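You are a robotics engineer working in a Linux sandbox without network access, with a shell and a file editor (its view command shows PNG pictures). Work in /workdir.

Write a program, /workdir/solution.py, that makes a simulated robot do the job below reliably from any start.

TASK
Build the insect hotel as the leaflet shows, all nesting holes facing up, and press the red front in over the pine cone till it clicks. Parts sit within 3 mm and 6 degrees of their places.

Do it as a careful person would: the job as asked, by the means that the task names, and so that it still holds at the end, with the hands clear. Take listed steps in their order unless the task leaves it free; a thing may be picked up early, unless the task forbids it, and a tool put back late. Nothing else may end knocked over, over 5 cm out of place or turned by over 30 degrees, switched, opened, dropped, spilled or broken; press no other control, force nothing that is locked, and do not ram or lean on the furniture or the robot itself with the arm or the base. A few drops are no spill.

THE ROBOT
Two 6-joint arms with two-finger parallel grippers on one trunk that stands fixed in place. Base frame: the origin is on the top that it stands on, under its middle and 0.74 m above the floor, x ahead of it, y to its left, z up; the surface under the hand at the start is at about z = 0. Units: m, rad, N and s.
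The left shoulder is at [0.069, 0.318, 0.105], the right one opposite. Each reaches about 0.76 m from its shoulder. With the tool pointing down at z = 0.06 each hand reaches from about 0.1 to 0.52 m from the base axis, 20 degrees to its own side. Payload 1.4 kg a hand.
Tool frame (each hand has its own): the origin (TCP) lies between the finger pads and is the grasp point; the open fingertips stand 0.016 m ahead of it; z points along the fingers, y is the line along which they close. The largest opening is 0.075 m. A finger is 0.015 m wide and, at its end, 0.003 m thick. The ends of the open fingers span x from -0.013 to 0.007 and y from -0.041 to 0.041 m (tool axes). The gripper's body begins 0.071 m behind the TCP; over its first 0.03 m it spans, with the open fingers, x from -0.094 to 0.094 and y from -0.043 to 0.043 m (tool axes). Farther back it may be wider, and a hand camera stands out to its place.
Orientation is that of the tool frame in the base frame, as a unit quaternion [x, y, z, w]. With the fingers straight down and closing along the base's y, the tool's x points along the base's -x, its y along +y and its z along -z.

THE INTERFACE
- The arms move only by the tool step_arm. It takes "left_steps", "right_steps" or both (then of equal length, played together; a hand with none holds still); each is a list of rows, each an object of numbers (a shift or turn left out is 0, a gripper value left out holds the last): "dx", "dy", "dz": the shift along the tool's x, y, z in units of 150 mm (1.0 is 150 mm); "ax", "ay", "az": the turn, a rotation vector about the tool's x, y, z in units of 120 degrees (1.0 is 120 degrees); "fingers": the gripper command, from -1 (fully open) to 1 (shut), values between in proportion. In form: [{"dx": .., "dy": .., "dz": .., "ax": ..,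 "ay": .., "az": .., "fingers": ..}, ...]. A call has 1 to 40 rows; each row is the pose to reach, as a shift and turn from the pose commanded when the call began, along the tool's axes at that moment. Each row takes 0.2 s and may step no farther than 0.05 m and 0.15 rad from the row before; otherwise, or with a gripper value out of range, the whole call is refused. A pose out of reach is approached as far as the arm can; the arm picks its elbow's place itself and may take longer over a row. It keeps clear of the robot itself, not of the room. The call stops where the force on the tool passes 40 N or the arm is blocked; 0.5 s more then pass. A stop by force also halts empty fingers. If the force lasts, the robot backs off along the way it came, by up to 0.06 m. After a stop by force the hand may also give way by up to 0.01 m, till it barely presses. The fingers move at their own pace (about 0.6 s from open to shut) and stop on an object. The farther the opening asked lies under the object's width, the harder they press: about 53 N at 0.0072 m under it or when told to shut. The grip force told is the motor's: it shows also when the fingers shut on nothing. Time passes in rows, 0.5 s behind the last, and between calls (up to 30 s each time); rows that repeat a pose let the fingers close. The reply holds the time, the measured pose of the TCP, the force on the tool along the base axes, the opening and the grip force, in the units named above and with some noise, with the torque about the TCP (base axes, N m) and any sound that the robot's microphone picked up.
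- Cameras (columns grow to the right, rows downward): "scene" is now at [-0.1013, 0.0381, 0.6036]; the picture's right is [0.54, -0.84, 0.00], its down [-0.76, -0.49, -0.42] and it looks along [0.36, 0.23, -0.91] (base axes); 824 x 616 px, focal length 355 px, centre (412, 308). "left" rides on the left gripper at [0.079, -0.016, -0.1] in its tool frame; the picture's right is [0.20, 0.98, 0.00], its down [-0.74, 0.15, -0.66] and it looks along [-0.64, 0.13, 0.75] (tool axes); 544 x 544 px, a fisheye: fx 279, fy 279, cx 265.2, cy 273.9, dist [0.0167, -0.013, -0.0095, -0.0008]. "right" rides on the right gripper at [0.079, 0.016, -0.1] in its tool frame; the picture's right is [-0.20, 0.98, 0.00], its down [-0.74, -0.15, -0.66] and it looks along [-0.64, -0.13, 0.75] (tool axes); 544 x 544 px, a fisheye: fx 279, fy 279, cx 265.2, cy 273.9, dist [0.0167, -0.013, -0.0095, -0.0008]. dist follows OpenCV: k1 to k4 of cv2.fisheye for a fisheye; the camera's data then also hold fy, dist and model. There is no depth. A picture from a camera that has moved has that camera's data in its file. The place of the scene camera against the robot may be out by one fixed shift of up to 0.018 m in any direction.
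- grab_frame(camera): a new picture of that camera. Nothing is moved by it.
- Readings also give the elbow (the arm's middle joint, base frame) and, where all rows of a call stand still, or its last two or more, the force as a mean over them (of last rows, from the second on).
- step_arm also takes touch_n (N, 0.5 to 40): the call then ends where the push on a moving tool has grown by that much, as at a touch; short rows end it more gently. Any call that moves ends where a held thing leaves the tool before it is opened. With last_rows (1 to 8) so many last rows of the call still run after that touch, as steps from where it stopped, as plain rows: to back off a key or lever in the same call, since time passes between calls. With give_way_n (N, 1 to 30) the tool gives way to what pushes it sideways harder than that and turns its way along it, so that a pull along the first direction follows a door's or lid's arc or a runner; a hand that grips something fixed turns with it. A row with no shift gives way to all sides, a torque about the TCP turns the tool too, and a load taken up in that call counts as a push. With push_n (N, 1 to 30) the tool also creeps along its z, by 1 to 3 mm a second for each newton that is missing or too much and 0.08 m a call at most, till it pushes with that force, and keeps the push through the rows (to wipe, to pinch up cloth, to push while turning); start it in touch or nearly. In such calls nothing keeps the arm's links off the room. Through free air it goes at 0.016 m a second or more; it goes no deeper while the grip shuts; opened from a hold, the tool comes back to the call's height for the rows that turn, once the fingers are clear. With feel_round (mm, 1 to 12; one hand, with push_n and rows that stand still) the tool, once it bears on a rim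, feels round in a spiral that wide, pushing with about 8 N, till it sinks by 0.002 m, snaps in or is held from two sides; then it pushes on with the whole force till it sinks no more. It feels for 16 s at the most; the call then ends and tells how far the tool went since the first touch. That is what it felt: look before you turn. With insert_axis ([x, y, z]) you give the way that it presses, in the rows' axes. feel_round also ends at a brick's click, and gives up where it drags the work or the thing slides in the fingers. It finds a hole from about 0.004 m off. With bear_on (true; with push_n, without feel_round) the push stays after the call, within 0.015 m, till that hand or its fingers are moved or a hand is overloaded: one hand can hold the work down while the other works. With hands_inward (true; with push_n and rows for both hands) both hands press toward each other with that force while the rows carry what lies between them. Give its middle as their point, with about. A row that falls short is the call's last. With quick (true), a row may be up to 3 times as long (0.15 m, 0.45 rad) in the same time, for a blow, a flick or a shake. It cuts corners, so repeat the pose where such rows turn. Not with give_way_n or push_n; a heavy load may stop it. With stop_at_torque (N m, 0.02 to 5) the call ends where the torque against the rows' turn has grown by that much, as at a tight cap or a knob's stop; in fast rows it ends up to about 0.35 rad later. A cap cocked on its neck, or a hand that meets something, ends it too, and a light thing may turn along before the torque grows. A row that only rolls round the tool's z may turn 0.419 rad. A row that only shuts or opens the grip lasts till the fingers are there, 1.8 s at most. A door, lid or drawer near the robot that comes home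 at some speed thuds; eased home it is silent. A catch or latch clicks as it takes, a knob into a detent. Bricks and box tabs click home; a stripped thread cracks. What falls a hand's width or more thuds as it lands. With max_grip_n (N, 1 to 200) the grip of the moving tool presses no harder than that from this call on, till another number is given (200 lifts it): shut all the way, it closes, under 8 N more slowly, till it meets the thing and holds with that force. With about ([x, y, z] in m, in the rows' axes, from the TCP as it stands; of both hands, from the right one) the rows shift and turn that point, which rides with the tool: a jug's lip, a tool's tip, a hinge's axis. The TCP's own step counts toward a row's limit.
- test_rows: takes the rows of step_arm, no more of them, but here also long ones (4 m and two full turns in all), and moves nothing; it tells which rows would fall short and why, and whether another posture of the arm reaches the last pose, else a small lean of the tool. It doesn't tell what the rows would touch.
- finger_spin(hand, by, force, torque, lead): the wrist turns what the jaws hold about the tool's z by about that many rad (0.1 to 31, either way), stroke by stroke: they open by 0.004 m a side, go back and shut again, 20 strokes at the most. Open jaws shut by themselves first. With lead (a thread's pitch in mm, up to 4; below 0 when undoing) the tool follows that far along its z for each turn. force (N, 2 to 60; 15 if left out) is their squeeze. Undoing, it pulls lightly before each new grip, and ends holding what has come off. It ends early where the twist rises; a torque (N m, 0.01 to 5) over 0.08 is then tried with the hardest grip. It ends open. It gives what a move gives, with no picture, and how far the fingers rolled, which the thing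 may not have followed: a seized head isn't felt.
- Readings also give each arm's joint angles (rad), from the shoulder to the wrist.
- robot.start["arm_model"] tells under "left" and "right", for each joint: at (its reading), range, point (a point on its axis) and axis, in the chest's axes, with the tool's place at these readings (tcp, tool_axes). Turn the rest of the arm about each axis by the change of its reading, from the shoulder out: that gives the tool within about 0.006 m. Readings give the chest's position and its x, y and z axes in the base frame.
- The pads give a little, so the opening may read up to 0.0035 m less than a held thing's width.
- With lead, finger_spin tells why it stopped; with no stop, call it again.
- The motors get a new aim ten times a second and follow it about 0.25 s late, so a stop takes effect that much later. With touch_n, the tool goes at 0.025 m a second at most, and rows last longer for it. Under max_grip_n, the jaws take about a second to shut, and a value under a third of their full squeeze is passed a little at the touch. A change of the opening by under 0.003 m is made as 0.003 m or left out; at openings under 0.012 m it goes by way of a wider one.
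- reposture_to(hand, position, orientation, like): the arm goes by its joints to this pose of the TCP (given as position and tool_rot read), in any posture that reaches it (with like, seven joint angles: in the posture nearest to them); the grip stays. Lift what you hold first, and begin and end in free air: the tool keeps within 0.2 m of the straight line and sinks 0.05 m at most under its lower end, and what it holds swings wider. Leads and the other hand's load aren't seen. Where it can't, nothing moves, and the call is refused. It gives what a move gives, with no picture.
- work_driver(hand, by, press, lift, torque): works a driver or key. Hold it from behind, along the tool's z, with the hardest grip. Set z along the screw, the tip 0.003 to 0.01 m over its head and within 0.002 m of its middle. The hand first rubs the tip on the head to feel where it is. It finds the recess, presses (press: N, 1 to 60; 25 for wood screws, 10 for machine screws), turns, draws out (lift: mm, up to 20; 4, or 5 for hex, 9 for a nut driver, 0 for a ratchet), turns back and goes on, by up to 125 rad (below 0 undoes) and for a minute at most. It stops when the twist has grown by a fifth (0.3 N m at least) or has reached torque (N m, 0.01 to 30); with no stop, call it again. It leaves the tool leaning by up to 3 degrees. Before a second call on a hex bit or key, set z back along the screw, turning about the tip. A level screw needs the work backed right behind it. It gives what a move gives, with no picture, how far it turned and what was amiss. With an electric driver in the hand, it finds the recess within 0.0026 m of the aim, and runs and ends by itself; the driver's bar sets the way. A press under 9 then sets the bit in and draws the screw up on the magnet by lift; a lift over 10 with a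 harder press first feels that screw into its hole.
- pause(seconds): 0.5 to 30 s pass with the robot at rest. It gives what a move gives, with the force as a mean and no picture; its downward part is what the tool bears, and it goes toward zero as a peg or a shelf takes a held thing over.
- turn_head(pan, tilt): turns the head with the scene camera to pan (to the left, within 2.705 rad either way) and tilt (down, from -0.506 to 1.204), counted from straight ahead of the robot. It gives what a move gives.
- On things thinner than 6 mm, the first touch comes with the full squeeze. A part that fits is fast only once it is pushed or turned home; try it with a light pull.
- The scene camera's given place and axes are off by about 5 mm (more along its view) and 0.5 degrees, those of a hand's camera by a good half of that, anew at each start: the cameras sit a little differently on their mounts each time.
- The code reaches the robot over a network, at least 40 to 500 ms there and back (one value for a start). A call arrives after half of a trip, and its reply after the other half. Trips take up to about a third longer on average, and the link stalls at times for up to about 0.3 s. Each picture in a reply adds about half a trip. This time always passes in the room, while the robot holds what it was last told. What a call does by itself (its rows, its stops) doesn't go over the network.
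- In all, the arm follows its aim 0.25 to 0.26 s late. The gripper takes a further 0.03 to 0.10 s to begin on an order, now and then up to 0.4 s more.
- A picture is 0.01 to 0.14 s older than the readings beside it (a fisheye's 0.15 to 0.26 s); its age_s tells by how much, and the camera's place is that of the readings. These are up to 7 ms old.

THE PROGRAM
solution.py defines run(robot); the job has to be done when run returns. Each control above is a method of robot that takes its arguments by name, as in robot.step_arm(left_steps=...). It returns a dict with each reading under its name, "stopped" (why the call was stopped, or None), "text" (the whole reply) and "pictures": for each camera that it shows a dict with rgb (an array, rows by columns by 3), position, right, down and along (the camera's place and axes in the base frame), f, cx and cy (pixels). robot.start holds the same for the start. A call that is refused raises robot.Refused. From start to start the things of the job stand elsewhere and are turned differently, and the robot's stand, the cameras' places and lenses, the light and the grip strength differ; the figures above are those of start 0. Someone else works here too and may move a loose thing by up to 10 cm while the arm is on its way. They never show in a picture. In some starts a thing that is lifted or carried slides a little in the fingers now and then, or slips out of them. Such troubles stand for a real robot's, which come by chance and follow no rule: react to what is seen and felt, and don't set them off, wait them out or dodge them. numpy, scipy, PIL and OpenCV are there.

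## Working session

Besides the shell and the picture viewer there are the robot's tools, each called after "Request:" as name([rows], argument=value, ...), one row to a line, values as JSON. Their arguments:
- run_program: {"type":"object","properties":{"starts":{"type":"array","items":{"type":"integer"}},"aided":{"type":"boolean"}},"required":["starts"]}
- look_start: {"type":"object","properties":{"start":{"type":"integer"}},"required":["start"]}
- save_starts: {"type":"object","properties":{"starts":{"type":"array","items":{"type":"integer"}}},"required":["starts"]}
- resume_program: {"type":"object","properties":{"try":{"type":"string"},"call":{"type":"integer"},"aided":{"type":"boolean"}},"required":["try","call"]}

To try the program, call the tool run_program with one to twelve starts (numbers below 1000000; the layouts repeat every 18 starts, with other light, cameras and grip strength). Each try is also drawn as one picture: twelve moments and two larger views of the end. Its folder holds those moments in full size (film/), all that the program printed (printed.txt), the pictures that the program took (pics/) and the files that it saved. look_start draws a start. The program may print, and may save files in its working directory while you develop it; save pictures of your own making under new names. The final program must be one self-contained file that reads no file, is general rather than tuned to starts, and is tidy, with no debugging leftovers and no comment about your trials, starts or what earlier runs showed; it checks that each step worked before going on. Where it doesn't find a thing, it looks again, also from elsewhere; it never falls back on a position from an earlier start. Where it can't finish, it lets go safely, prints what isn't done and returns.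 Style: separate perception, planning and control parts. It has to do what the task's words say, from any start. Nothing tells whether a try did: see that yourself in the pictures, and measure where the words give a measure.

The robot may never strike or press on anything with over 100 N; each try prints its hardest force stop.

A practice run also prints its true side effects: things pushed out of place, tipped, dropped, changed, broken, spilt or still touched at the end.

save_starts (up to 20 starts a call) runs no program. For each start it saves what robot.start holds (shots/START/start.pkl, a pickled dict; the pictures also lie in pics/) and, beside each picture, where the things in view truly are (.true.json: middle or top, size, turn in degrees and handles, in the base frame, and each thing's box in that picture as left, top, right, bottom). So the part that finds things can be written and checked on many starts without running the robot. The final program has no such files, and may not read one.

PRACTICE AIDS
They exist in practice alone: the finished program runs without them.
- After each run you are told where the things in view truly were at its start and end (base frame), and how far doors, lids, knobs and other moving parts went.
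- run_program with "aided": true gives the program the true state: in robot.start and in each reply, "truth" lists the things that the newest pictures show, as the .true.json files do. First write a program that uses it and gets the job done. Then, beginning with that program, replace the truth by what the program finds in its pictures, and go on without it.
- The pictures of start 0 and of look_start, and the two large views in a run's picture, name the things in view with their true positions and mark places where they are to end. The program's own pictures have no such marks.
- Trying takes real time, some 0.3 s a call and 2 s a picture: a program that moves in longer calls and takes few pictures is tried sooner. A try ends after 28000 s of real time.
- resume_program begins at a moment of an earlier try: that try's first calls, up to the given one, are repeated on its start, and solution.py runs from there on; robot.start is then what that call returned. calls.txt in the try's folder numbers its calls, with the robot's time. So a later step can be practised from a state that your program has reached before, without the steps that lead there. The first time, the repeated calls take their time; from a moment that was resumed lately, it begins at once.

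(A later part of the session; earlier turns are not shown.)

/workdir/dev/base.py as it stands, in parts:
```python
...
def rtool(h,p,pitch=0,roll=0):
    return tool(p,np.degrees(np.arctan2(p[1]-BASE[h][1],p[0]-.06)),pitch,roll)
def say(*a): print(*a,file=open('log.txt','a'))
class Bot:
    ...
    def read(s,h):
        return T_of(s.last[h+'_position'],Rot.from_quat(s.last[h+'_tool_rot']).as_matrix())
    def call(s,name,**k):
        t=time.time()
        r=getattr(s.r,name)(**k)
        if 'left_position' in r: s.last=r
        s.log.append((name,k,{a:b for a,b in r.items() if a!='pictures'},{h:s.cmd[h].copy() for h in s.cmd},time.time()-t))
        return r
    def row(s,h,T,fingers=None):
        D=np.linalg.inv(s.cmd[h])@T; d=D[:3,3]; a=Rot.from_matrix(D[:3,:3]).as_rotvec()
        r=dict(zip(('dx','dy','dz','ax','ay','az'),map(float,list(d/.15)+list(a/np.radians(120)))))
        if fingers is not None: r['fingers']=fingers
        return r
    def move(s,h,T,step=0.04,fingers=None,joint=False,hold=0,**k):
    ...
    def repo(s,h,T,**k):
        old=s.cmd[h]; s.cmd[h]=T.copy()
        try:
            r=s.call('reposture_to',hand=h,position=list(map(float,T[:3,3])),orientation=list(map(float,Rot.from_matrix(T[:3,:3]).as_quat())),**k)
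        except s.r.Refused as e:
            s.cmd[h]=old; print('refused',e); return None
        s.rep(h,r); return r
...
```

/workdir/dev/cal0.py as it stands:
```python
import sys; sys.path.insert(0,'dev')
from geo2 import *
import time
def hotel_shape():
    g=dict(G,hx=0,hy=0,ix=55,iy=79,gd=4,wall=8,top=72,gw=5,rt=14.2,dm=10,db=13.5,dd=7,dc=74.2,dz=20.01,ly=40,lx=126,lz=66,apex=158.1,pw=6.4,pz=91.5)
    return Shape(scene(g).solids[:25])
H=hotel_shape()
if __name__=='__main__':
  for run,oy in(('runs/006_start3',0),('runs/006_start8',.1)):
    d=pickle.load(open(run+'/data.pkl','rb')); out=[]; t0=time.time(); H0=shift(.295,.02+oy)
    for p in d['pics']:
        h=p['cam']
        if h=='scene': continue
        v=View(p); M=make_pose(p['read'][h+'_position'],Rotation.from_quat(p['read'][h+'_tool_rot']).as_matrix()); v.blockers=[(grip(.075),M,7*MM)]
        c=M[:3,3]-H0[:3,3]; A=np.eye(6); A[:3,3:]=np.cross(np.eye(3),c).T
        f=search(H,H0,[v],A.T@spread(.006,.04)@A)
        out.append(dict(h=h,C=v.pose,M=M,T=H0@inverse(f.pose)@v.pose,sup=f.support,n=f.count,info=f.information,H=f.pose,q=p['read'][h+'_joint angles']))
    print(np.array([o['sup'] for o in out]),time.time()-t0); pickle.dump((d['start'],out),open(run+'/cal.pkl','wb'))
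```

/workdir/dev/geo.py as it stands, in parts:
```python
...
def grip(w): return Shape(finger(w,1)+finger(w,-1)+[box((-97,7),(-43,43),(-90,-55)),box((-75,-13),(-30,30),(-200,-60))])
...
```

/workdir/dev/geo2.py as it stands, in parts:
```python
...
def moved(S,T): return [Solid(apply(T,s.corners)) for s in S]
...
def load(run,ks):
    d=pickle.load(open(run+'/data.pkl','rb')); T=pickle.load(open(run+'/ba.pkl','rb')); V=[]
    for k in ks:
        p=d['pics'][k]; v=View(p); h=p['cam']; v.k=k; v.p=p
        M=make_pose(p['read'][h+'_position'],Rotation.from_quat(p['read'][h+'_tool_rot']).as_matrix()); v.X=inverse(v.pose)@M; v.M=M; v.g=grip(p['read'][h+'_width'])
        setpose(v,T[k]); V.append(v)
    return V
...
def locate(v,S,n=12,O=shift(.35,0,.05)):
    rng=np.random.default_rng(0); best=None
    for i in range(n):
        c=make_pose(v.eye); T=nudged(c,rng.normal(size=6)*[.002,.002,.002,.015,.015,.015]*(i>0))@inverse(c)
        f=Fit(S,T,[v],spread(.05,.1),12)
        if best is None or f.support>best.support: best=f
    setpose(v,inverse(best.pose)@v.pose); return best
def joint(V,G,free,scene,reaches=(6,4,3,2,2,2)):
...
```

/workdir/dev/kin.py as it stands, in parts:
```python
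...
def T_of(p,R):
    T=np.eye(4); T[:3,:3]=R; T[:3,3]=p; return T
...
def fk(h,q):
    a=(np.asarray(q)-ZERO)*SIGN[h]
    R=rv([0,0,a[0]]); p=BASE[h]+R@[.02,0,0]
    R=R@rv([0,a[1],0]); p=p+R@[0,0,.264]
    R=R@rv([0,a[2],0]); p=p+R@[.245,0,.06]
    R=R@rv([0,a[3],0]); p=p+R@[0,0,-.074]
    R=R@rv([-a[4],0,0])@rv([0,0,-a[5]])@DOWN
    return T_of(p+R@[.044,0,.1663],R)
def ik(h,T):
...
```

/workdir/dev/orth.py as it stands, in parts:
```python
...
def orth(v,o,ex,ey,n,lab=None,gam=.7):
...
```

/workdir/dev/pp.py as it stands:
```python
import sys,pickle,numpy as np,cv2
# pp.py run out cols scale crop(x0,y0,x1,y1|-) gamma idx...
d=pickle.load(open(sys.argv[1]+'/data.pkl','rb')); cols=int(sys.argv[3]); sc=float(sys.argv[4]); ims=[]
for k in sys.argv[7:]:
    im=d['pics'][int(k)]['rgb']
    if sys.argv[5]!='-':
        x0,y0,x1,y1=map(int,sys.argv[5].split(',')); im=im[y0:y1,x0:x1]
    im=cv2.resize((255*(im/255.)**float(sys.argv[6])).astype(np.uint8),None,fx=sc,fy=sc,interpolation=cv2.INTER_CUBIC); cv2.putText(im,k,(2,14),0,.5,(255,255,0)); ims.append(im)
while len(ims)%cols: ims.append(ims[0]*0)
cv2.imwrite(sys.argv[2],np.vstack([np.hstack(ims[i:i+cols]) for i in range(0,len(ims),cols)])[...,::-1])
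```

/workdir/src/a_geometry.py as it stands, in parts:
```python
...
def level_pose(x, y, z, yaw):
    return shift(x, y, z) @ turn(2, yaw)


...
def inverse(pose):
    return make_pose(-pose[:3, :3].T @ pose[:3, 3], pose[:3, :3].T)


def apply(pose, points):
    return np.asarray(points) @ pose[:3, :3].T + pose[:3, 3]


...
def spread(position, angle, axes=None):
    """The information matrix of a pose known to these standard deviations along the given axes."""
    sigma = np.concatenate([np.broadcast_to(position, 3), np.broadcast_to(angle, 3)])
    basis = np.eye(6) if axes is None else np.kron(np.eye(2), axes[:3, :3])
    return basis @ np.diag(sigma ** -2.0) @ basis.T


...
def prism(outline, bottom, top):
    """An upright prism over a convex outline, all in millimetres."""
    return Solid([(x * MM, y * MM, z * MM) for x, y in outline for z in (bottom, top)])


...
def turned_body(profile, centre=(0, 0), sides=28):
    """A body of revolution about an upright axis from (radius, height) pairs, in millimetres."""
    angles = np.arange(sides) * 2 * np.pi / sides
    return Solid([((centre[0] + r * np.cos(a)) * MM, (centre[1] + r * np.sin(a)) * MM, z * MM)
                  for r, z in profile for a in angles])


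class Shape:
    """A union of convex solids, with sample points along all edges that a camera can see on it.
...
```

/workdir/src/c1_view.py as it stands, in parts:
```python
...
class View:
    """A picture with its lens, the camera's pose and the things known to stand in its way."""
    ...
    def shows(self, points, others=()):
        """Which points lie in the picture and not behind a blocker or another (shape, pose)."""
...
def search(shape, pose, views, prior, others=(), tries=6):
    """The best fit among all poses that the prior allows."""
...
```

View /workdir/view/a.png

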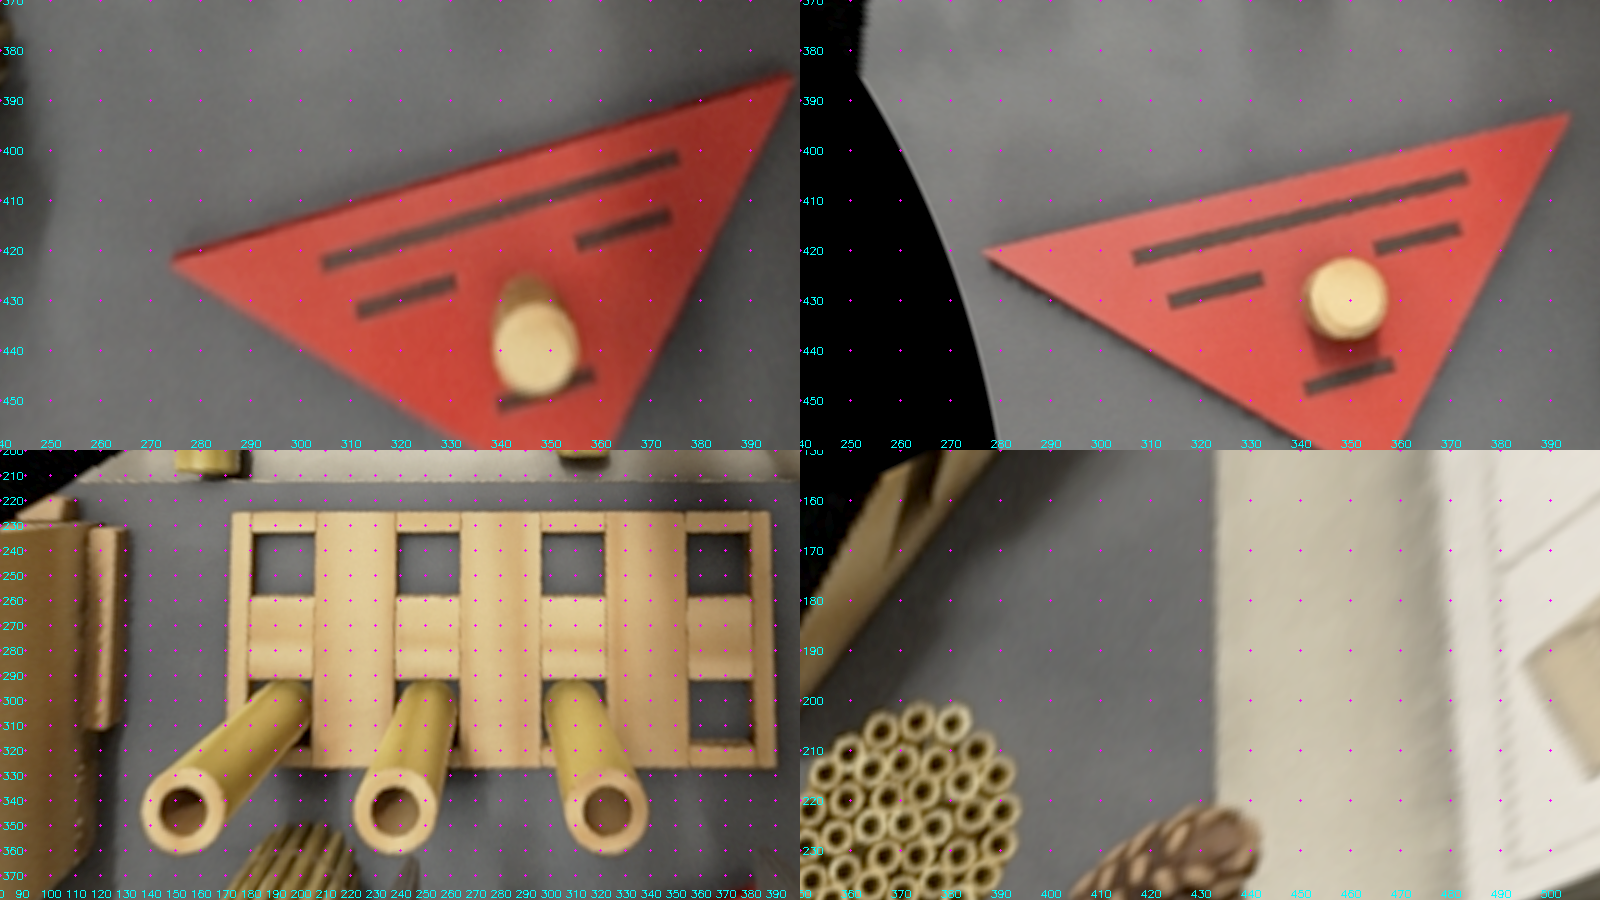

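```bash
cd /workdir && cat > dev/t.py <<'EOF'
import sys; sys.path.insert(0,'dev')
from orth import *
V=load('runs/005_start5',[0,1,2,3,4,5])
G2=dict(fx=404,fy=337,fa=16,fh=65,fl=65,ft=4,kx=29,kr=8,kz=24,kb=16,sr=5,rx0=224,rx1=326,ry0=169,ry1=391,rz=24,tr=12,tb=7,mx0=212,mx1=505,my1=420)
def sc(g):
    globals().update({k+'_':v for k,v in g.items()})
    S=moved([prism([(0,-fh_),(0,fh_),(fl_,0)],12,12+ft_),turned_body([(kr_,12+kb_),(kr_,12+kz_)],(kx_,0)),turned_body([(sr_,12+ft_),(sr_,12+kb_)],(kx_,0))],level_pose(fx_*MM,fy_*MM,0,fa_*DEG))
    S+=[box((mx0_,mx1_),(-380,my1_),(0,12))]
    for xs in((rx0_,232),(258,292),(318,rx1_)): S.append(box(xs,(ry0_,ry1_),(12,rz_)))
    for ys in((ry0_,177),(203,237),(263,297),(323,357),(383,ry1_)): S.append(box((rx0_+1,rx1_-1),ys,(12,rz_)))
    H=[]
    for y in(190,250,310): S.append(turned_body([(tr_,12),(tr_,80)],(305,y))); H.append((305,y,80,tb_))
    return Shape(S,H)
for i in range(3):
    S=sc(G2)
    for v in V: locate(v,S)
    joint(V,G2,[k for k in G2],sc)
T=level_pose(G2['fx']*MM,G2['fy']*MM,.012,G2['fa']*DEG)
for v in V: v.pose=inverse(T)@v.pose
a=orth(V[1],(-10,-80,G2['ft']),(0,.2,0),(.2,0,0),(800,450)); b=orth(V[0],(G2['kx'],-40,40),(0,.1,0),(0,0,-.1),(800,450)); print([v.eye*1e3 for v in V])
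c=orth(V[5],(G2['kx'],-40,40),(0,.1,0),(0,0,-.1),(800,450));e=orth(V[4],(G2['kx'],-40,40),(0,.1,0),(0,0,-.1),(800,450))
cv2.imwrite('view/a.png',np.vstack([np.hstack([a,b]),np.hstack([c,e])]))
EOF
python dev/t.py; grep -l "gable" shots/*/*.json shots/*/pics/*.json runs/*/*.txt 2>/dev/null | head
```

```text
[0.6  0.56 0.47 0.62 0.73 0.72]
fx=403.79(0.23) fy=336.24(0.18) fa=17.37(0.13) fh=67.86(0.29) fl=65.30(0.36) ft=0.34(0.29) kx=28.80(0.28) kr=7.54(0.15) kz=21.74(0.51) kb=14.07(0.70) sr=1.84(0.50) rx0=223.71(0.09) rx1=326.51(0.10) ry0=169.55(0.17) ry1=390.87(0.14) rz=21.00(0.12) tr=11.84(0.04) tb=6.96(0.10) mx0=212.00(0.11) mx1=496.00(0.35) my1=419.53(0.15)
[0.75 0.69 0.74 0.69 0.77 0.73]
fx=401.63(0.20) fy=335.07(0.18) fa=17.63(0.12) fh=66.88(0.30) fl=66.94(0.33) ft=1.78(0.31) kx=28.61(0.30) kr=7.12(0.16) kz=21.33(0.56) kb=13.52(0.75) sr=1.42(0.61) rx0=223.62(0.11) rx1=326.51(0.10) ry0=168.50(0.15) ry1=391.25(0.11) rz=18.81(0.10) tr=11.75(0.04) tb=6.81(0.08) mx0=210.97(0.09) mx1=490.29(0.27) my1=419.17(0.14)
[0.68 0.7  0.75 0.69 0.78 0.74]
fx=401.10(0.19) fy=334.49(0.18) fa=17.74(0.12) fh=66.50(0.30) fl=66.39(0.32) ft=3.34(0.27) kx=28.78(0.29) kr=7.08(0.16) kz=22.16(0.55) kb=14.68(0.77) sr=3.82(0.59) rx0=223.71(0.11) rx1=326.45(0.09) ry0=168.43(0.15) ry1=391.26(0.11) rz=18.73(0.10) tr=11.74(0.04) tb=6.78(0.08) mx0=210.97(0.09) mx1=489.88(0.26) my1=419.13(0.13)
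[array([-67.77,   1.6 , 190.62]), array([ 17.32, -56.01, 199.53]), array([  4.13,  44.77, 202.53]), array([-143.16,  102.95,  211.58]), array([-194.66,    4.81,  211.09]), array([-288.42,   35.86,  212.62])]
```

View /workdir/view/a.png

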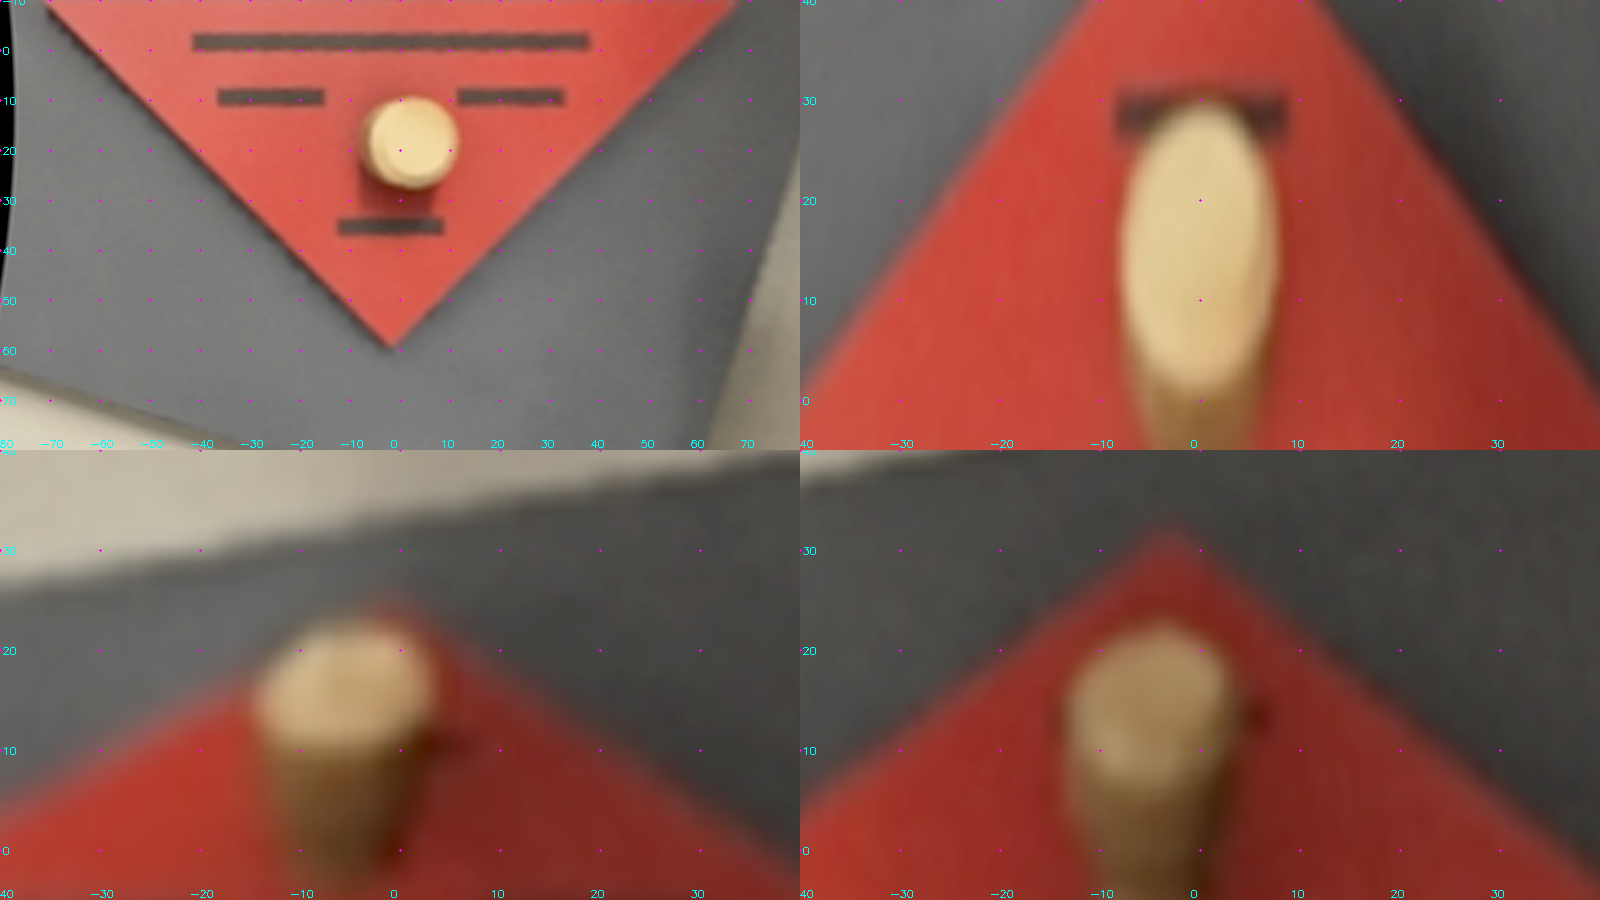

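```bash
cd /workdir && cat > dev/t.py <<'EOF'
import sys; sys.path.insert(0,'dev')
from orth import *
V=load('runs/005_start5',[0,1,2,3,4,5])
G2=dict(fx=392,fy=330,fa=17.7,fh=70,ft=6,kx=29,kr=8,kz=24,kb=21,sr=5.5,kt=6.5,rz=18,tr=12,tb=7,mx0=211,mx1=490,my1=420,s1=9.5,s2=20.5,s3=46,sw=1.7,l1=40,l2=13,l3=35,l4=10)
def sc(g):
    globals().update({k+'_':v for k,v in g.items()})
    Z=(12,12+ft_+.1)
    S=moved([prism([(0,-fh_),(0,fh_),(fh_,0)],12,12+ft_),turned_body([(sr_,12+ft_),(kr_,12+kb_),(kt_,12+kz_)],(kx_,0)),
      box((s1_-sw_,s1_+sw_),(-l1_,l1_),Z),box((s2_-sw_,s2_+sw_),(l2_,l3_),Z),box((s2_-sw_,s2_+sw_),(-l2_,-l3_),Z),box((s3_-sw_,s3_+sw_),(-l4_,l4_),Z)],level_pose(fx_*MM,fy_*MM,0,fa_*DEG))
    S+=[box((mx0_,mx1_),(-380,my1_),(0,12))]
    for xs in((224,232),(258,292),(318,326)): S.append(box(xs,(169,391),(12,rz_)))
    for ys in((169,177),(203,237),(263,297),(323,357),(383,391)): S.append(box((225,325),ys,(12,rz_)))
    H=[]
    for y in(190,250,310): S.append(turned_body([(tr_,12),(tr_,80)],(305,y))); H.append((305,y,80,tb_))
    return Shape(S,H)
for i in range(3):
    S=sc(G2)
    for v in V: locate(v,S)
    joint(V,G2,[k for k in G2 if k not in('kz',)],sc)
T=level_pose(G2['fx']*MM,G2['fy']*MM,.012,G2['fa']*DEG)
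EOF
python dev/t.py | tail -2; python dev/pp.py runs/005_start5 view/a.png 4 0.75 - 0.8 6 7 8 9 10 11 12 13
```

```text
[0.88 0.82 0.85 0.84 0.81 0.74]
fx=392.10(0.11) fy=327.78(0.09) fa=17.66(0.06) fh=70.06(0.13) ft=6.48(0.15) kx=28.70(0.12) kr=7.98(0.20) kb=22.46(1.50) sr=4.96(0.34) kt=7.86(0.09) rz=18.95(0.09) tr=11.64(0.04) tb=6.74(0.07) mx0=211.08(0.08) mx1=488.00(0.20) my1=419.00(0.10) s1=9.30(0.09) s2=20.22(0.11) s3=45.88(0.15) sw=1.90(0.05) l1=39.49(0.31) l2=13.12(0.28) l3=34.50(0.29) l4=10.60(0.32)
```

View /workdir/view/a.png

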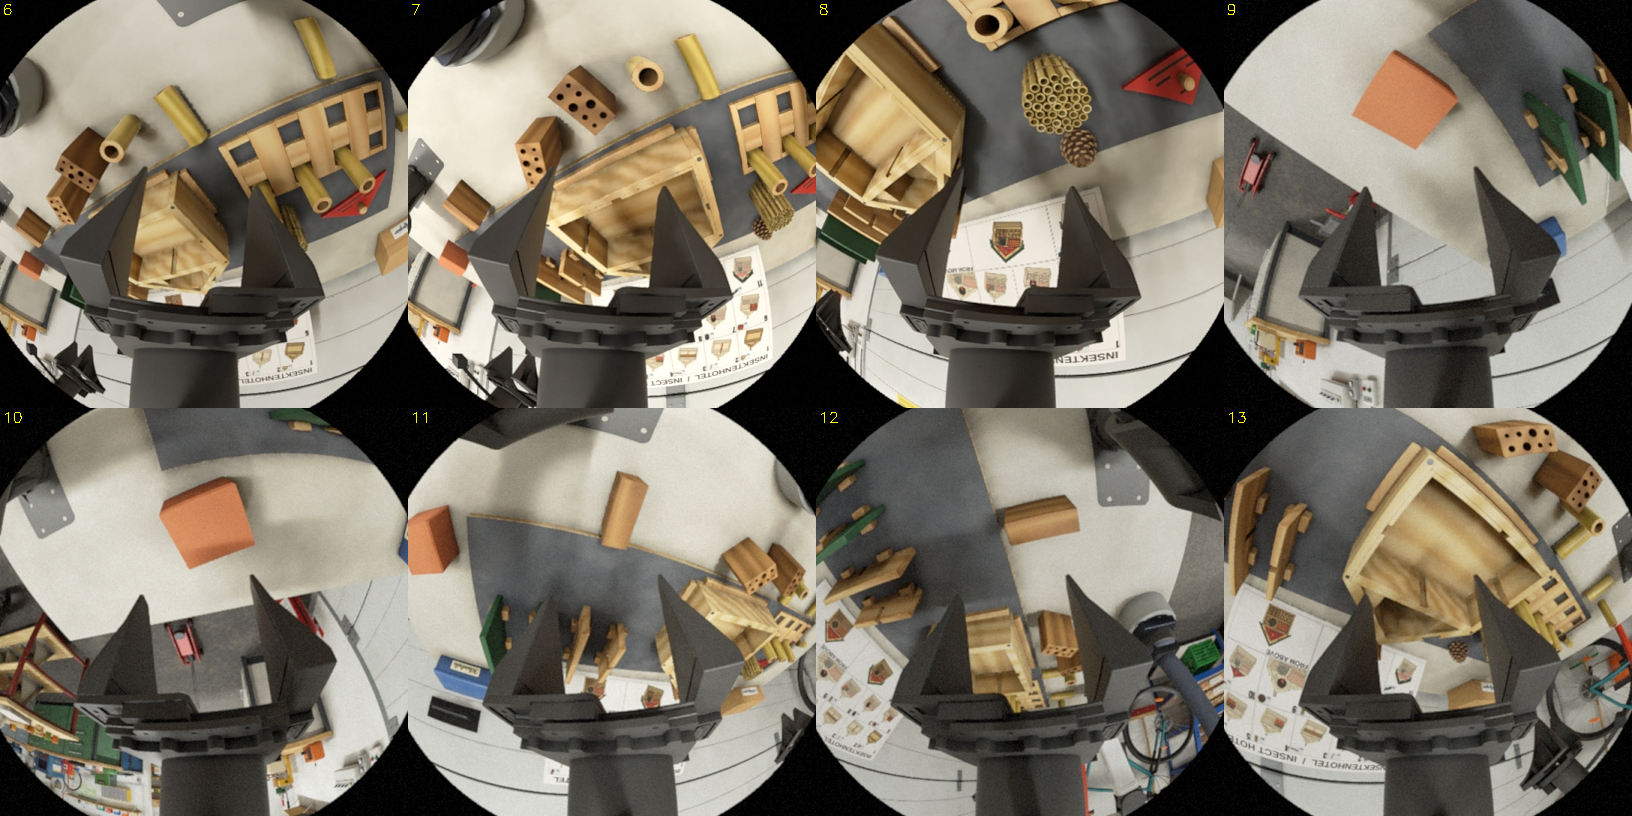

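```bash
cd /workdir
cat > dev/t.py <<'EOF'
import sys; sys.path.insert(0,'dev')
from orth import *
ims=[]
for run in('runs/005_start5','runs/005_start9','runs/005_start2'):
    d=pickle.load(open(run+'/data.pkl','rb')); V=load(run,range(14))
    tr={tuple(t['centre']):t for p in d['pics'][:14] for t in p['truth']}
    for t in tr.values():
        if t['name'] not in('drilled block','nesting brick') or t.get('tilt',0)>2: continue
        w=(24.5,12) if 'block' in t['name'] else (36.5,24.5); S=Shape([box((-w[0],w[0]),(-w[1],w[1]),(-34,34))])
        T=level_pose(*t['centre'],(t['yaw']+(90 if t['size'][0]<t['size'][1] else 0))*DEG)
        c=[v for v in V if v.shows(apply(T,S.corners)).all()]
        if not c: continue
        v=min(c,key=lambda v:np.linalg.norm(v.eye[:2]-T[:2,3])); f=search(S,T,[v],spread(.006,.03)); print(run,t,v.k,f.support)
        P=v.pose; v.pose=inverse(f.pose)@P; ims.append(orth(v,(-40,-30,34),(.2,0,0),(0,.2,0),(400,300))); v.pose=P
while len(ims)%4: ims.append(ims[0]*0)
cv2.imwrite('view/a.png',np.vstack([np.hstack(ims[i:i+4]) for i in range(0,len(ims),4)]))
EOF
python dev/t.py
```

```text
runs/005_start5 {'name': 'drilled block', 'centre': [0.166, -0.027, 0.034], 'size': [0.024, 0.049, 0.068], 'yaw': 60.0, 'tilt': 0, 'foot_top_z': [0.0, 0.068]} 11 0.7966424882265728
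runs/005_start5 {'name': 'drilled block', 'centre': [0.145, 0.044, 0.034], 'size': [0.024, 0.049, 0.068], 'yaw': 104.0, 'tilt': 0, 'foot_top_z': [0.0, 0.068]} 7 0.8631396373828234
runs/005_start9 {'name': 'drilled block', 'centre': [0.173, -0.258, 0.034], 'size': [0.024, 0.049, 0.068], 'yaw': 57.0, 'tilt': 0, 'foot_top_z': [0.0, 0.068]} 12 0.922093561665998
runs/005_start9 {'name': 'drilled block', 'centre': [0.182, -0.06, 0.034], 'size': [0.024, 0.049, 0.068], 'yaw': 7.0, 'tilt': 0, 'foot_top_z': [0.0, 0.068]} 11 0.7297915139143951
runs/005_start9 {'name': 'nesting brick', 'centre': [0.213, -0.377, 0.046], 'size': [0.073, 0.049, 0.068], 'yaw': 161.0, 'tilt': 0, 'foot_top_z': [0.012, 0.08]} 10 0.9395919123419192
runs/005_start2 {'name': 'drilled block', 'centre': [0.163, -0.123, 0.034], 'size': [0.024, 0.049, 0.068], 'yaw': 162.0, 'tilt': 0, 'foot_top_z': [0.0, 0.068]} 11 0.9427360455897306
runs/005_start2 {'name': 'drilled block', 'centre': [0.162, -0.026, 0.034], 'size': [0.024, 0.049, 0.068], 'yaw': 11.0, 'tilt': 0, 'foot_top_z': [0.0, 0.068]} 7 0.892471059254419
runs/005_start2 {'name': 'drilled block', 'centre': [0.188, -0.197, 0.034], 'size': [0.024, 0.049, 0.068], 'yaw': -26.0, 'tilt': 0, 'foot_top_z': [0.0, 0.068]} 11 0.8157728813261157
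```

View /workdir/view/a.png

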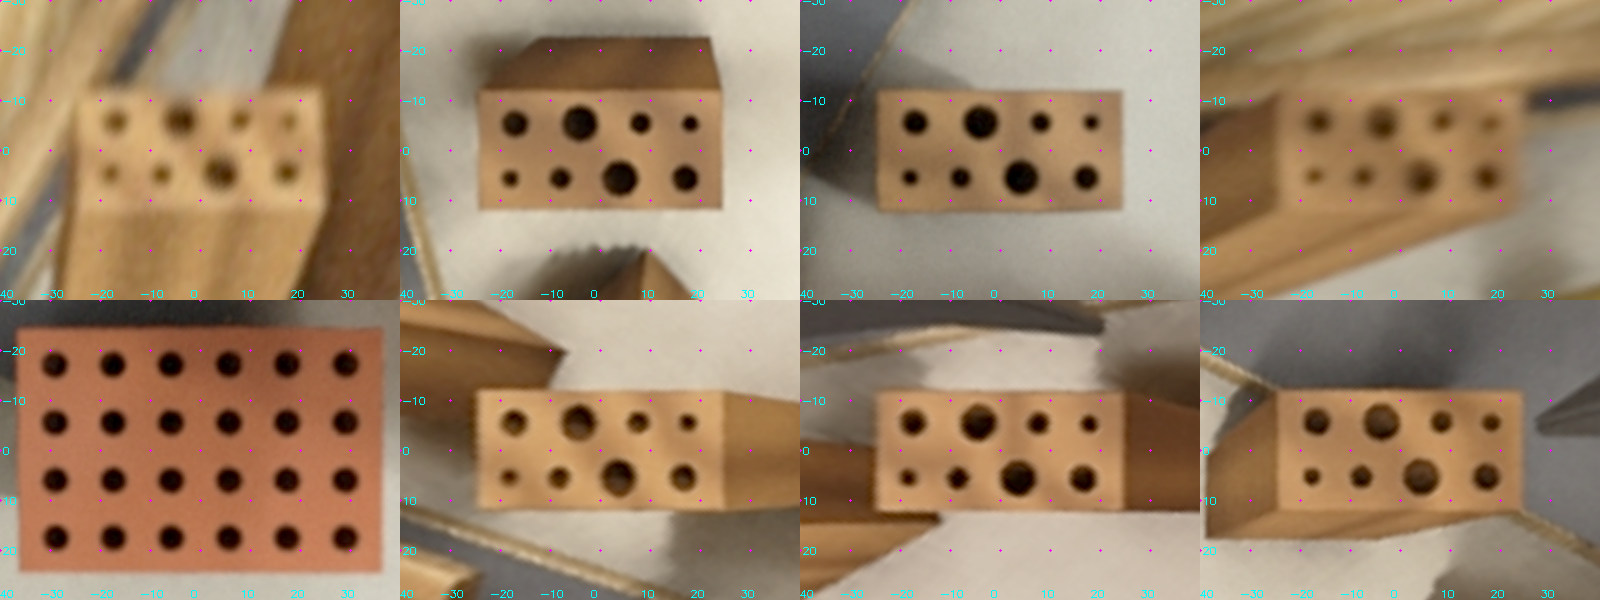

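```bash
cd /workdir
cat > dev/t.py <<'EOF'
import sys; sys.path.insert(0,'dev')
from orth import *
from cal0 import H
ims=[]
run='runs/006_start3'; d=pickle.load(open(run+'/data.pkl','rb')); st,out=pickle.load(open(run+'/cal.pkl','rb'))
V=[]
for p,o in zip([p for p in d['pics'] if p['cam']!='scene'],out):
    v=View(p); v.blockers=[(grip(.075),inverse(o['H'])@o['M'],3*MM)]; v.pose=inverse(o['H'])@v.pose; V.append(v)
def best(p,e):
    c=[v for v in V if v.shows(np.array(p)*MM).all()]; v=min(c,key=lambda v:np.linalg.norm(v.eye-np.array(e)*MM)); print(v.eye*1e3); return v
a=orth(best([(70,40,66),(70,-40,66),(130,0,66)],(95,0,200)),(40,-100,66),(0,.25,0),(.25,0,0),(800,560))
b=orth(best([(-80,80,24),(-80,-80,24)],(-150,0,200)),(-110,-140,24),(0,1/3,0),(1/3,0,0),(800,560))
c=orth(best([(-60,100,24),(60,100,24)],(0,150,200)),(-110,0,24),(.25,0,0),(0,.25,0),(800,560))
e=orth(best([(-60,-100,24),(60,-100,24)],(0,-150,200)),(-110,-140,24),(.25,0,0),(0,.25,0),(800,560))
cv2.imwrite('view/a.png',np.vstack([np.hstack([a,b]),np.hstack([c,e])]))
EOF
python dev/t.py
```

```text
[ 86.68  77.14 233.44]
[-88.88   0.03 247.3 ]
[ 32.08 149.42 216.23]
[ -26.58 -174.72  210.58]
```

View /workdir/view/a.png

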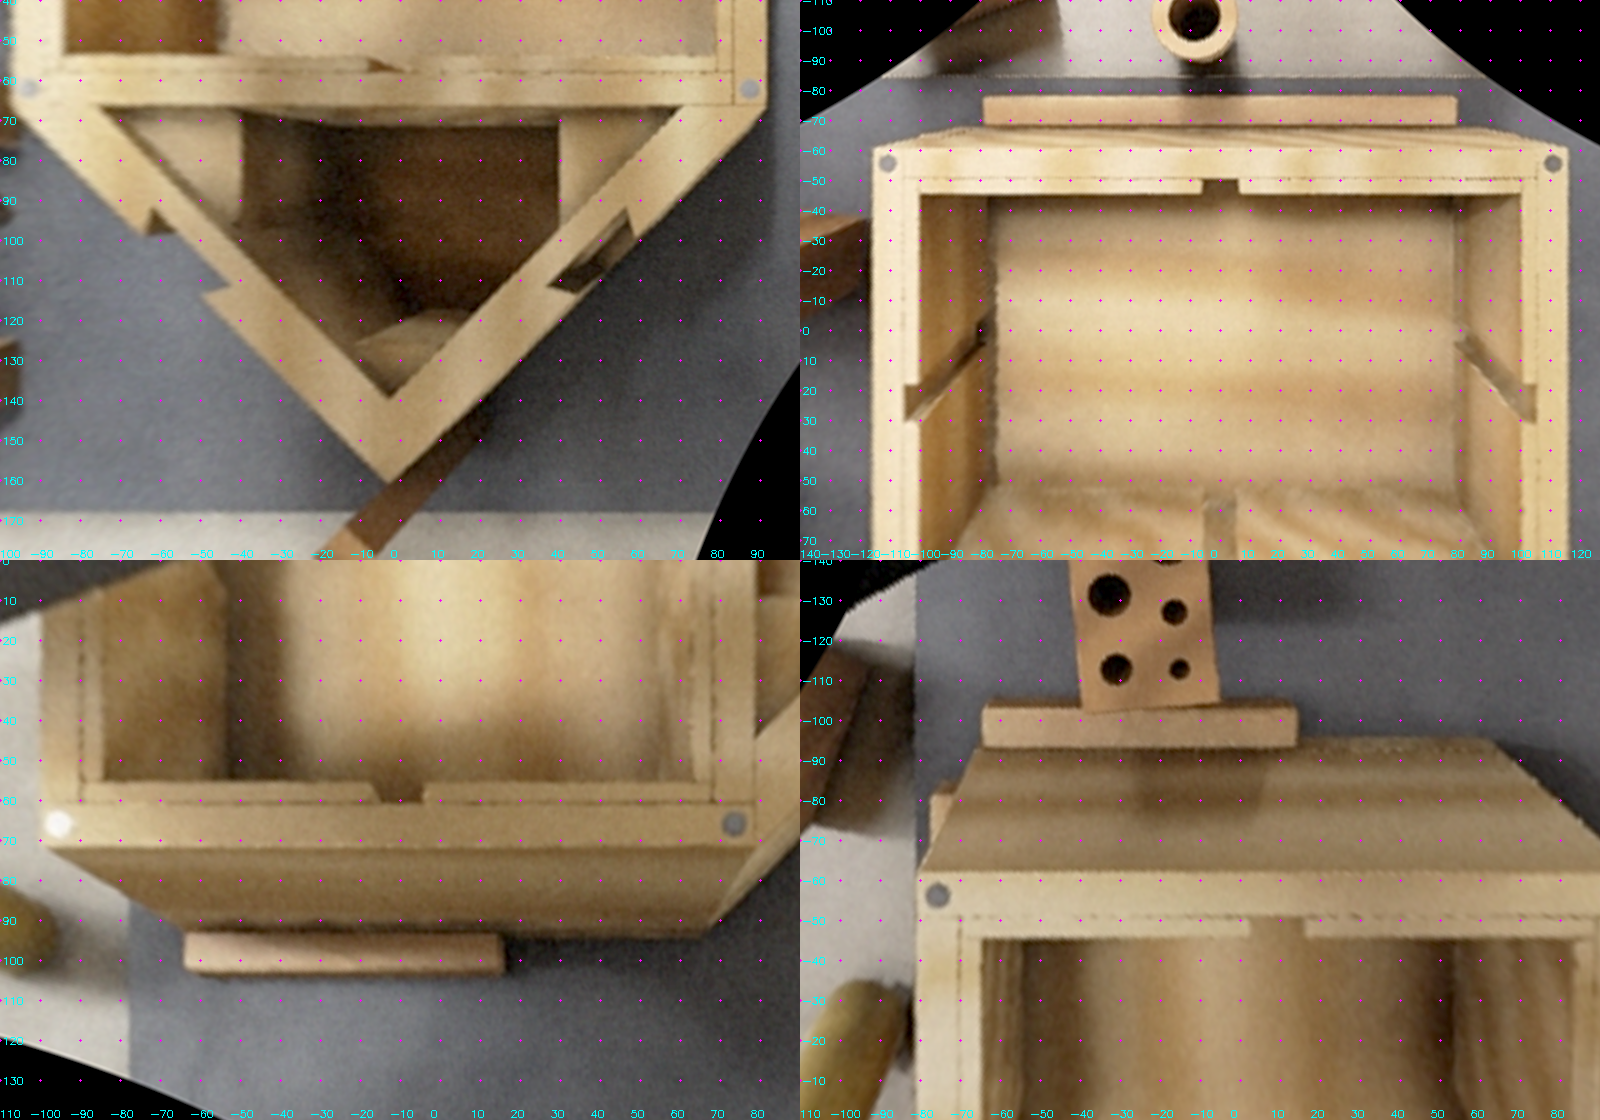

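```bash
cd /workdir
cat > dev/e4.py <<'EOF'
def main(b):
    h='right'
    def qmove(qs,tag='',**k):
        P=[fk(h,q) for q in qs]; rows=[b.row(h,X) for X in P]; b.cmd[h]=P[-1]
        r=b.call('step_arm',**{h+'_steps':rows},**k); rep(tag,r)
    def rep(tag,r):
        q=np.array(r[h+'_joint angles'])[[0,1,3,4,5,6]]
        say('%-8s t=%.1f'%(tag,r['time']),'q-q0',((q-q0)*1e3).round().astype(int),'q-cmd',((q-ik(h,b.cmd[h]))*1e3).round().astype(int),'p',((b.read(h)[:3,3]-T0[:3,3])*1e3).round(1),'F',r[h+'_wrist_force'],r['stopped'] or '')
    T0=rtool(h,[.3,-.25,.15],10); b.repo(h,T0); b.move(h,T0,fingers=1); q0=ik(h,T0); rep('start',b.last)
    for d in(30,32,34,35,36,30,24,18,12,6,0,-2,-3,-4,-30):
        qmove([q0+d*1e-3],'d=%d'%d)
    rep('pause',b.call('pause',seconds=1)); rep('pause',b.call('pause',seconds=5))
    qmove([q0],'d=0')
    qmove([q0+a*1e-3*s for a in np.linspace(22,2,10) for s in(1,1,-1,-1)][:39]+[q0],'dither')
    qmove([q0+.04,q0+.04,q0],'d=40,0')
    qmove([q0+a*1e-3*s for a in np.linspace(30,2,10) for s in(1,-1)]+[q0],'dither2')
    T0=rtool(h,[.28,-.25,.04],0); b.move(h,T0); q0=ik(h,T0); rep('low',b.last)
    for z in(-6,-12,-15,-18,-22,-28):
        b.move(h,T_of([0,0,z*1e-3],np.eye(3))@T0); rep('z=%d'%z,b.last)
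    for x,y in((3,0),(8,0),(16,0),(30,0),(0,0),(0,4),(0,10),(0,20),(0,30),(0,0)):
        b.move(h,T_of([x*1e-3,y*1e-3,-.022],np.eye(3))@T0); rep('%d,%d'%(x,y),b.last)
    b.move(h,T0); rep('up',b.last)
    b.move(h,T_of([0,0,-.04],np.eye(3))@T0,step=.005,touch_n=4); rep('touch',b.last); say(b.last['text'][:400])
    b.move(h,b.cmd[h]); rep('same',b.last)
    b.move(h,T_of([0,0,.04],np.eye(3))@b.cmd[h]); rep('up40',b.last)
EOF
cat dev/kin.py dev/base.py dev/e4.py > solution.py
```

```text
(no output)
```

Request:
run_program(starts=[17,35], aided=true)

```text
start 17: the program crashed; ended at 37 s after 23 calls; force stops 0; side effects: none; picture: runs/007_start17/film.png
truly, at the start (base frame, m): short divider middle [0.4, -0.145, 0.038], turned 0.0 degrees; long divider middle [0.4, -0.205, 0.038], turned 0.0 degrees; bamboo tube middle [0.217, 0.414, 0.046], turned 28.0 degrees; bamboo tube middle [0.149, 0.038, 0.034], turned -76.0 degrees; bamboo tube middle [0.152, 0.304, 0.034], turned 122.0 degrees; bamboo tube middle [0.305, 0.37, 0.046], turned 110.0 degrees; bamboo tube middle [0.353, 0.309, 0.046], turned -16.0 degrees; bamboo tube middle [0.305, 0.25, 0.046], turned -150.0 degrees; bamboo tube middle [0.48, 0.252, 0.046], turned -99.0 degrees; drilled block middle [0.151, -0.212, 0.034], turned 22.0 degrees; drilled block middle [0.157, -0.066, 0.034], turned 158.0 degrees; drilled block middle [0.282, -0.147, 0.046], turned 96.0 degrees; nesting brick middle [0.227, -0.304, 0.046], turned -22.0 degrees; reed bundle middle [0.385, 0.19, 0.046], turned -90.0 degrees; pine cone middle [0.465, 0.168, 0.033], turned -97.0 degrees; roof board middle [0.4, -0.274, 0.052], turned 0.0 degrees
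truly, at the end (base frame, m): short divider middle [0.4, -0.145, 0.038], turned 0.0 degrees; long divider middle [0.4, -0.205, 0.038], turned 0.0 degrees; bamboo tube middle [0.217, 0.414, 0.046], turned 28.0 degrees; bamboo tube middle [0.149, 0.038, 0.034], turned -76.0 degrees; bamboo tube middle [0.152, 0.304, 0.034], turned 122.0 degrees; bamboo tube middle [0.305, 0.37, 0.046], turned 110.0 degrees; bamboo tube middle [0.353, 0.309, 0.046], turned -16.0 degrees; bamboo tube middle [0.305, 0.25, 0.046], turned -150.0 degrees; bamboo tube middle [0.48, 0.252, 0.046], turned -99.0 degrees; drilled block middle [0.151, -0.212, 0.034], turned 22.0 degrees; drilled block middle [0.157, -0.066, 0.034], turned 158.0 degrees; drilled block middle [0.282, -0.147, 0.046], turned 96.0 degrees; nesting brick middle [0.227, -0.304, 0.046], turned -22.0 degrees; reed bundle middle [0.385, 0.19, 0.046], turned -90.0 degrees; pine cone middle [0.465, 0.168, 0.033], turned -97.0 degrees; roof board middle [0.4, -0.274, 0.052], turned 0.0 degrees
Traceback (most recent call last):
  File "solution.py", line 82, in run
    try: main(b)
         ~~~~^^^
  File "solution.py", line 99, in main
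    qmove([q0+a*1e-3*s for a in np.linspace(30,2,10) for s in(1,-1)]+[q0],'dither2')
    ~~~~~^^^^^^^^^^^^^^^^^^^^^^^^^^^^^^^^^^^^^^^^^^^^^^^^^^^^^^^^^^^^^^^^^^^^^^^^^^^
  File "solution.py", line 88, in qmove
    r=b.call('step_arm',**{h+'_steps':rows},**k); rep(tag,r)
  File "solution.py", line 46, in call
    r=getattr(s.r,name)(**k)
Refused: row 2 steps farther than a row can; nothing moved

start 35: the program crashed; ended at 34 s after 23 calls; force stops 0; side effects: none; picture: runs/007_start35/film.png
truly, at the start (base frame, m): short divider middle [0.4, -0.145, 0.038], turned 0.0 degrees; long divider middle [0.4, -0.205, 0.038], turned 0.0 degrees; bamboo tube middle [0.217, 0.414, 0.046], turned 28.0 degrees; bamboo tube middle [0.149, 0.038, 0.034], turned -76.0 degrees; bamboo tube middle [0.152, 0.304, 0.034], turned 122.0 degrees; bamboo tube middle [0.305, 0.37, 0.046], turned 110.0 degrees; bamboo tube middle [0.353, 0.309, 0.046], turned -16.0 degrees; bamboo tube middle [0.305, 0.25, 0.046], turned -150.0 degrees; bamboo tube middle [0.48, 0.252, 0.046], turned -99.0 degrees; drilled block middle [0.151, -0.212, 0.034], turned 22.0 degrees; drilled block middle [0.157, -0.066, 0.034], turned 158.0 degrees; drilled block middle [0.282, -0.147, 0.046], turned 96.0 degrees; nesting brick middle [0.227, -0.304, 0.046], turned -22.0 degrees; reed bundle middle [0.385, 0.19, 0.046], turned -90.0 degrees; pine cone middle [0.465, 0.168, 0.033], turned -97.0 degrees; roof board middle [0.4, -0.274, 0.052], turned 0.0 degrees
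truly, at the end (base frame, m): short divider middle [0.4, -0.145, 0.038], turned 0.0 degrees; long divider middle [0.4, -0.205, 0.038], turned 0.0 degrees; bamboo tube middle [0.217, 0.414, 0.046], turned 28.0 degrees; bamboo tube middle [0.149, 0.038, 0.034], turned -76.0 degrees; bamboo tube middle [0.152, 0.304, 0.034], turned 122.0 degrees; bamboo tube middle [0.305, 0.37, 0.046], turned 110.0 degrees; bamboo tube middle [0.353, 0.309, 0.046], turned -16.0 degrees; bamboo tube middle [0.305, 0.25, 0.046], turned -150.0 degrees; bamboo tube middle [0.48, 0.252, 0.046], turned -99.0 degrees; drilled block middle [0.151, -0.212, 0.034], turned 22.0 degrees; drilled block middle [0.157, -0.066, 0.034], turned 158.0 degrees; drilled block middle [0.282, -0.147, 0.046], turned 96.0 degrees; nesting brick middle [0.227, -0.304, 0.046], turned -22.0 degrees; reed bundle middle [0.385, 0.19, 0.046], turned -90.0 degrees; pine cone middle [0.465, 0.168, 0.033], turned -97.0 degrees; roof board middle [0.4, -0.274, 0.052], turned 0.0 degrees
Traceback (most recent call last):
  File "solution.py", line 82, in run
    try: main(b)
         ~~~~^^^
  File "solution.py", line 99, in main
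    qmove([q0+a*1e-3*s for a in np.linspace(30,2,10) for s in(1,-1)]+[q0],'dither2')
    ~~~~~^^^^^^^^^^^^^^^^^^^^^^^^^^^^^^^^^^^^^^^^^^^^^^^^^^^^^^^^^^^^^^^^^^^^^^^^^^^
  File "solution.py", line 88, in qmove
    r=b.call('step_arm',**{h+'_steps':rows},**k); rep(tag,r)
  File "solution.py", line 46, in call
    r=getattr(s.r,name)(**k)
Refused: row 2 steps farther than a row can; nothing moved
```

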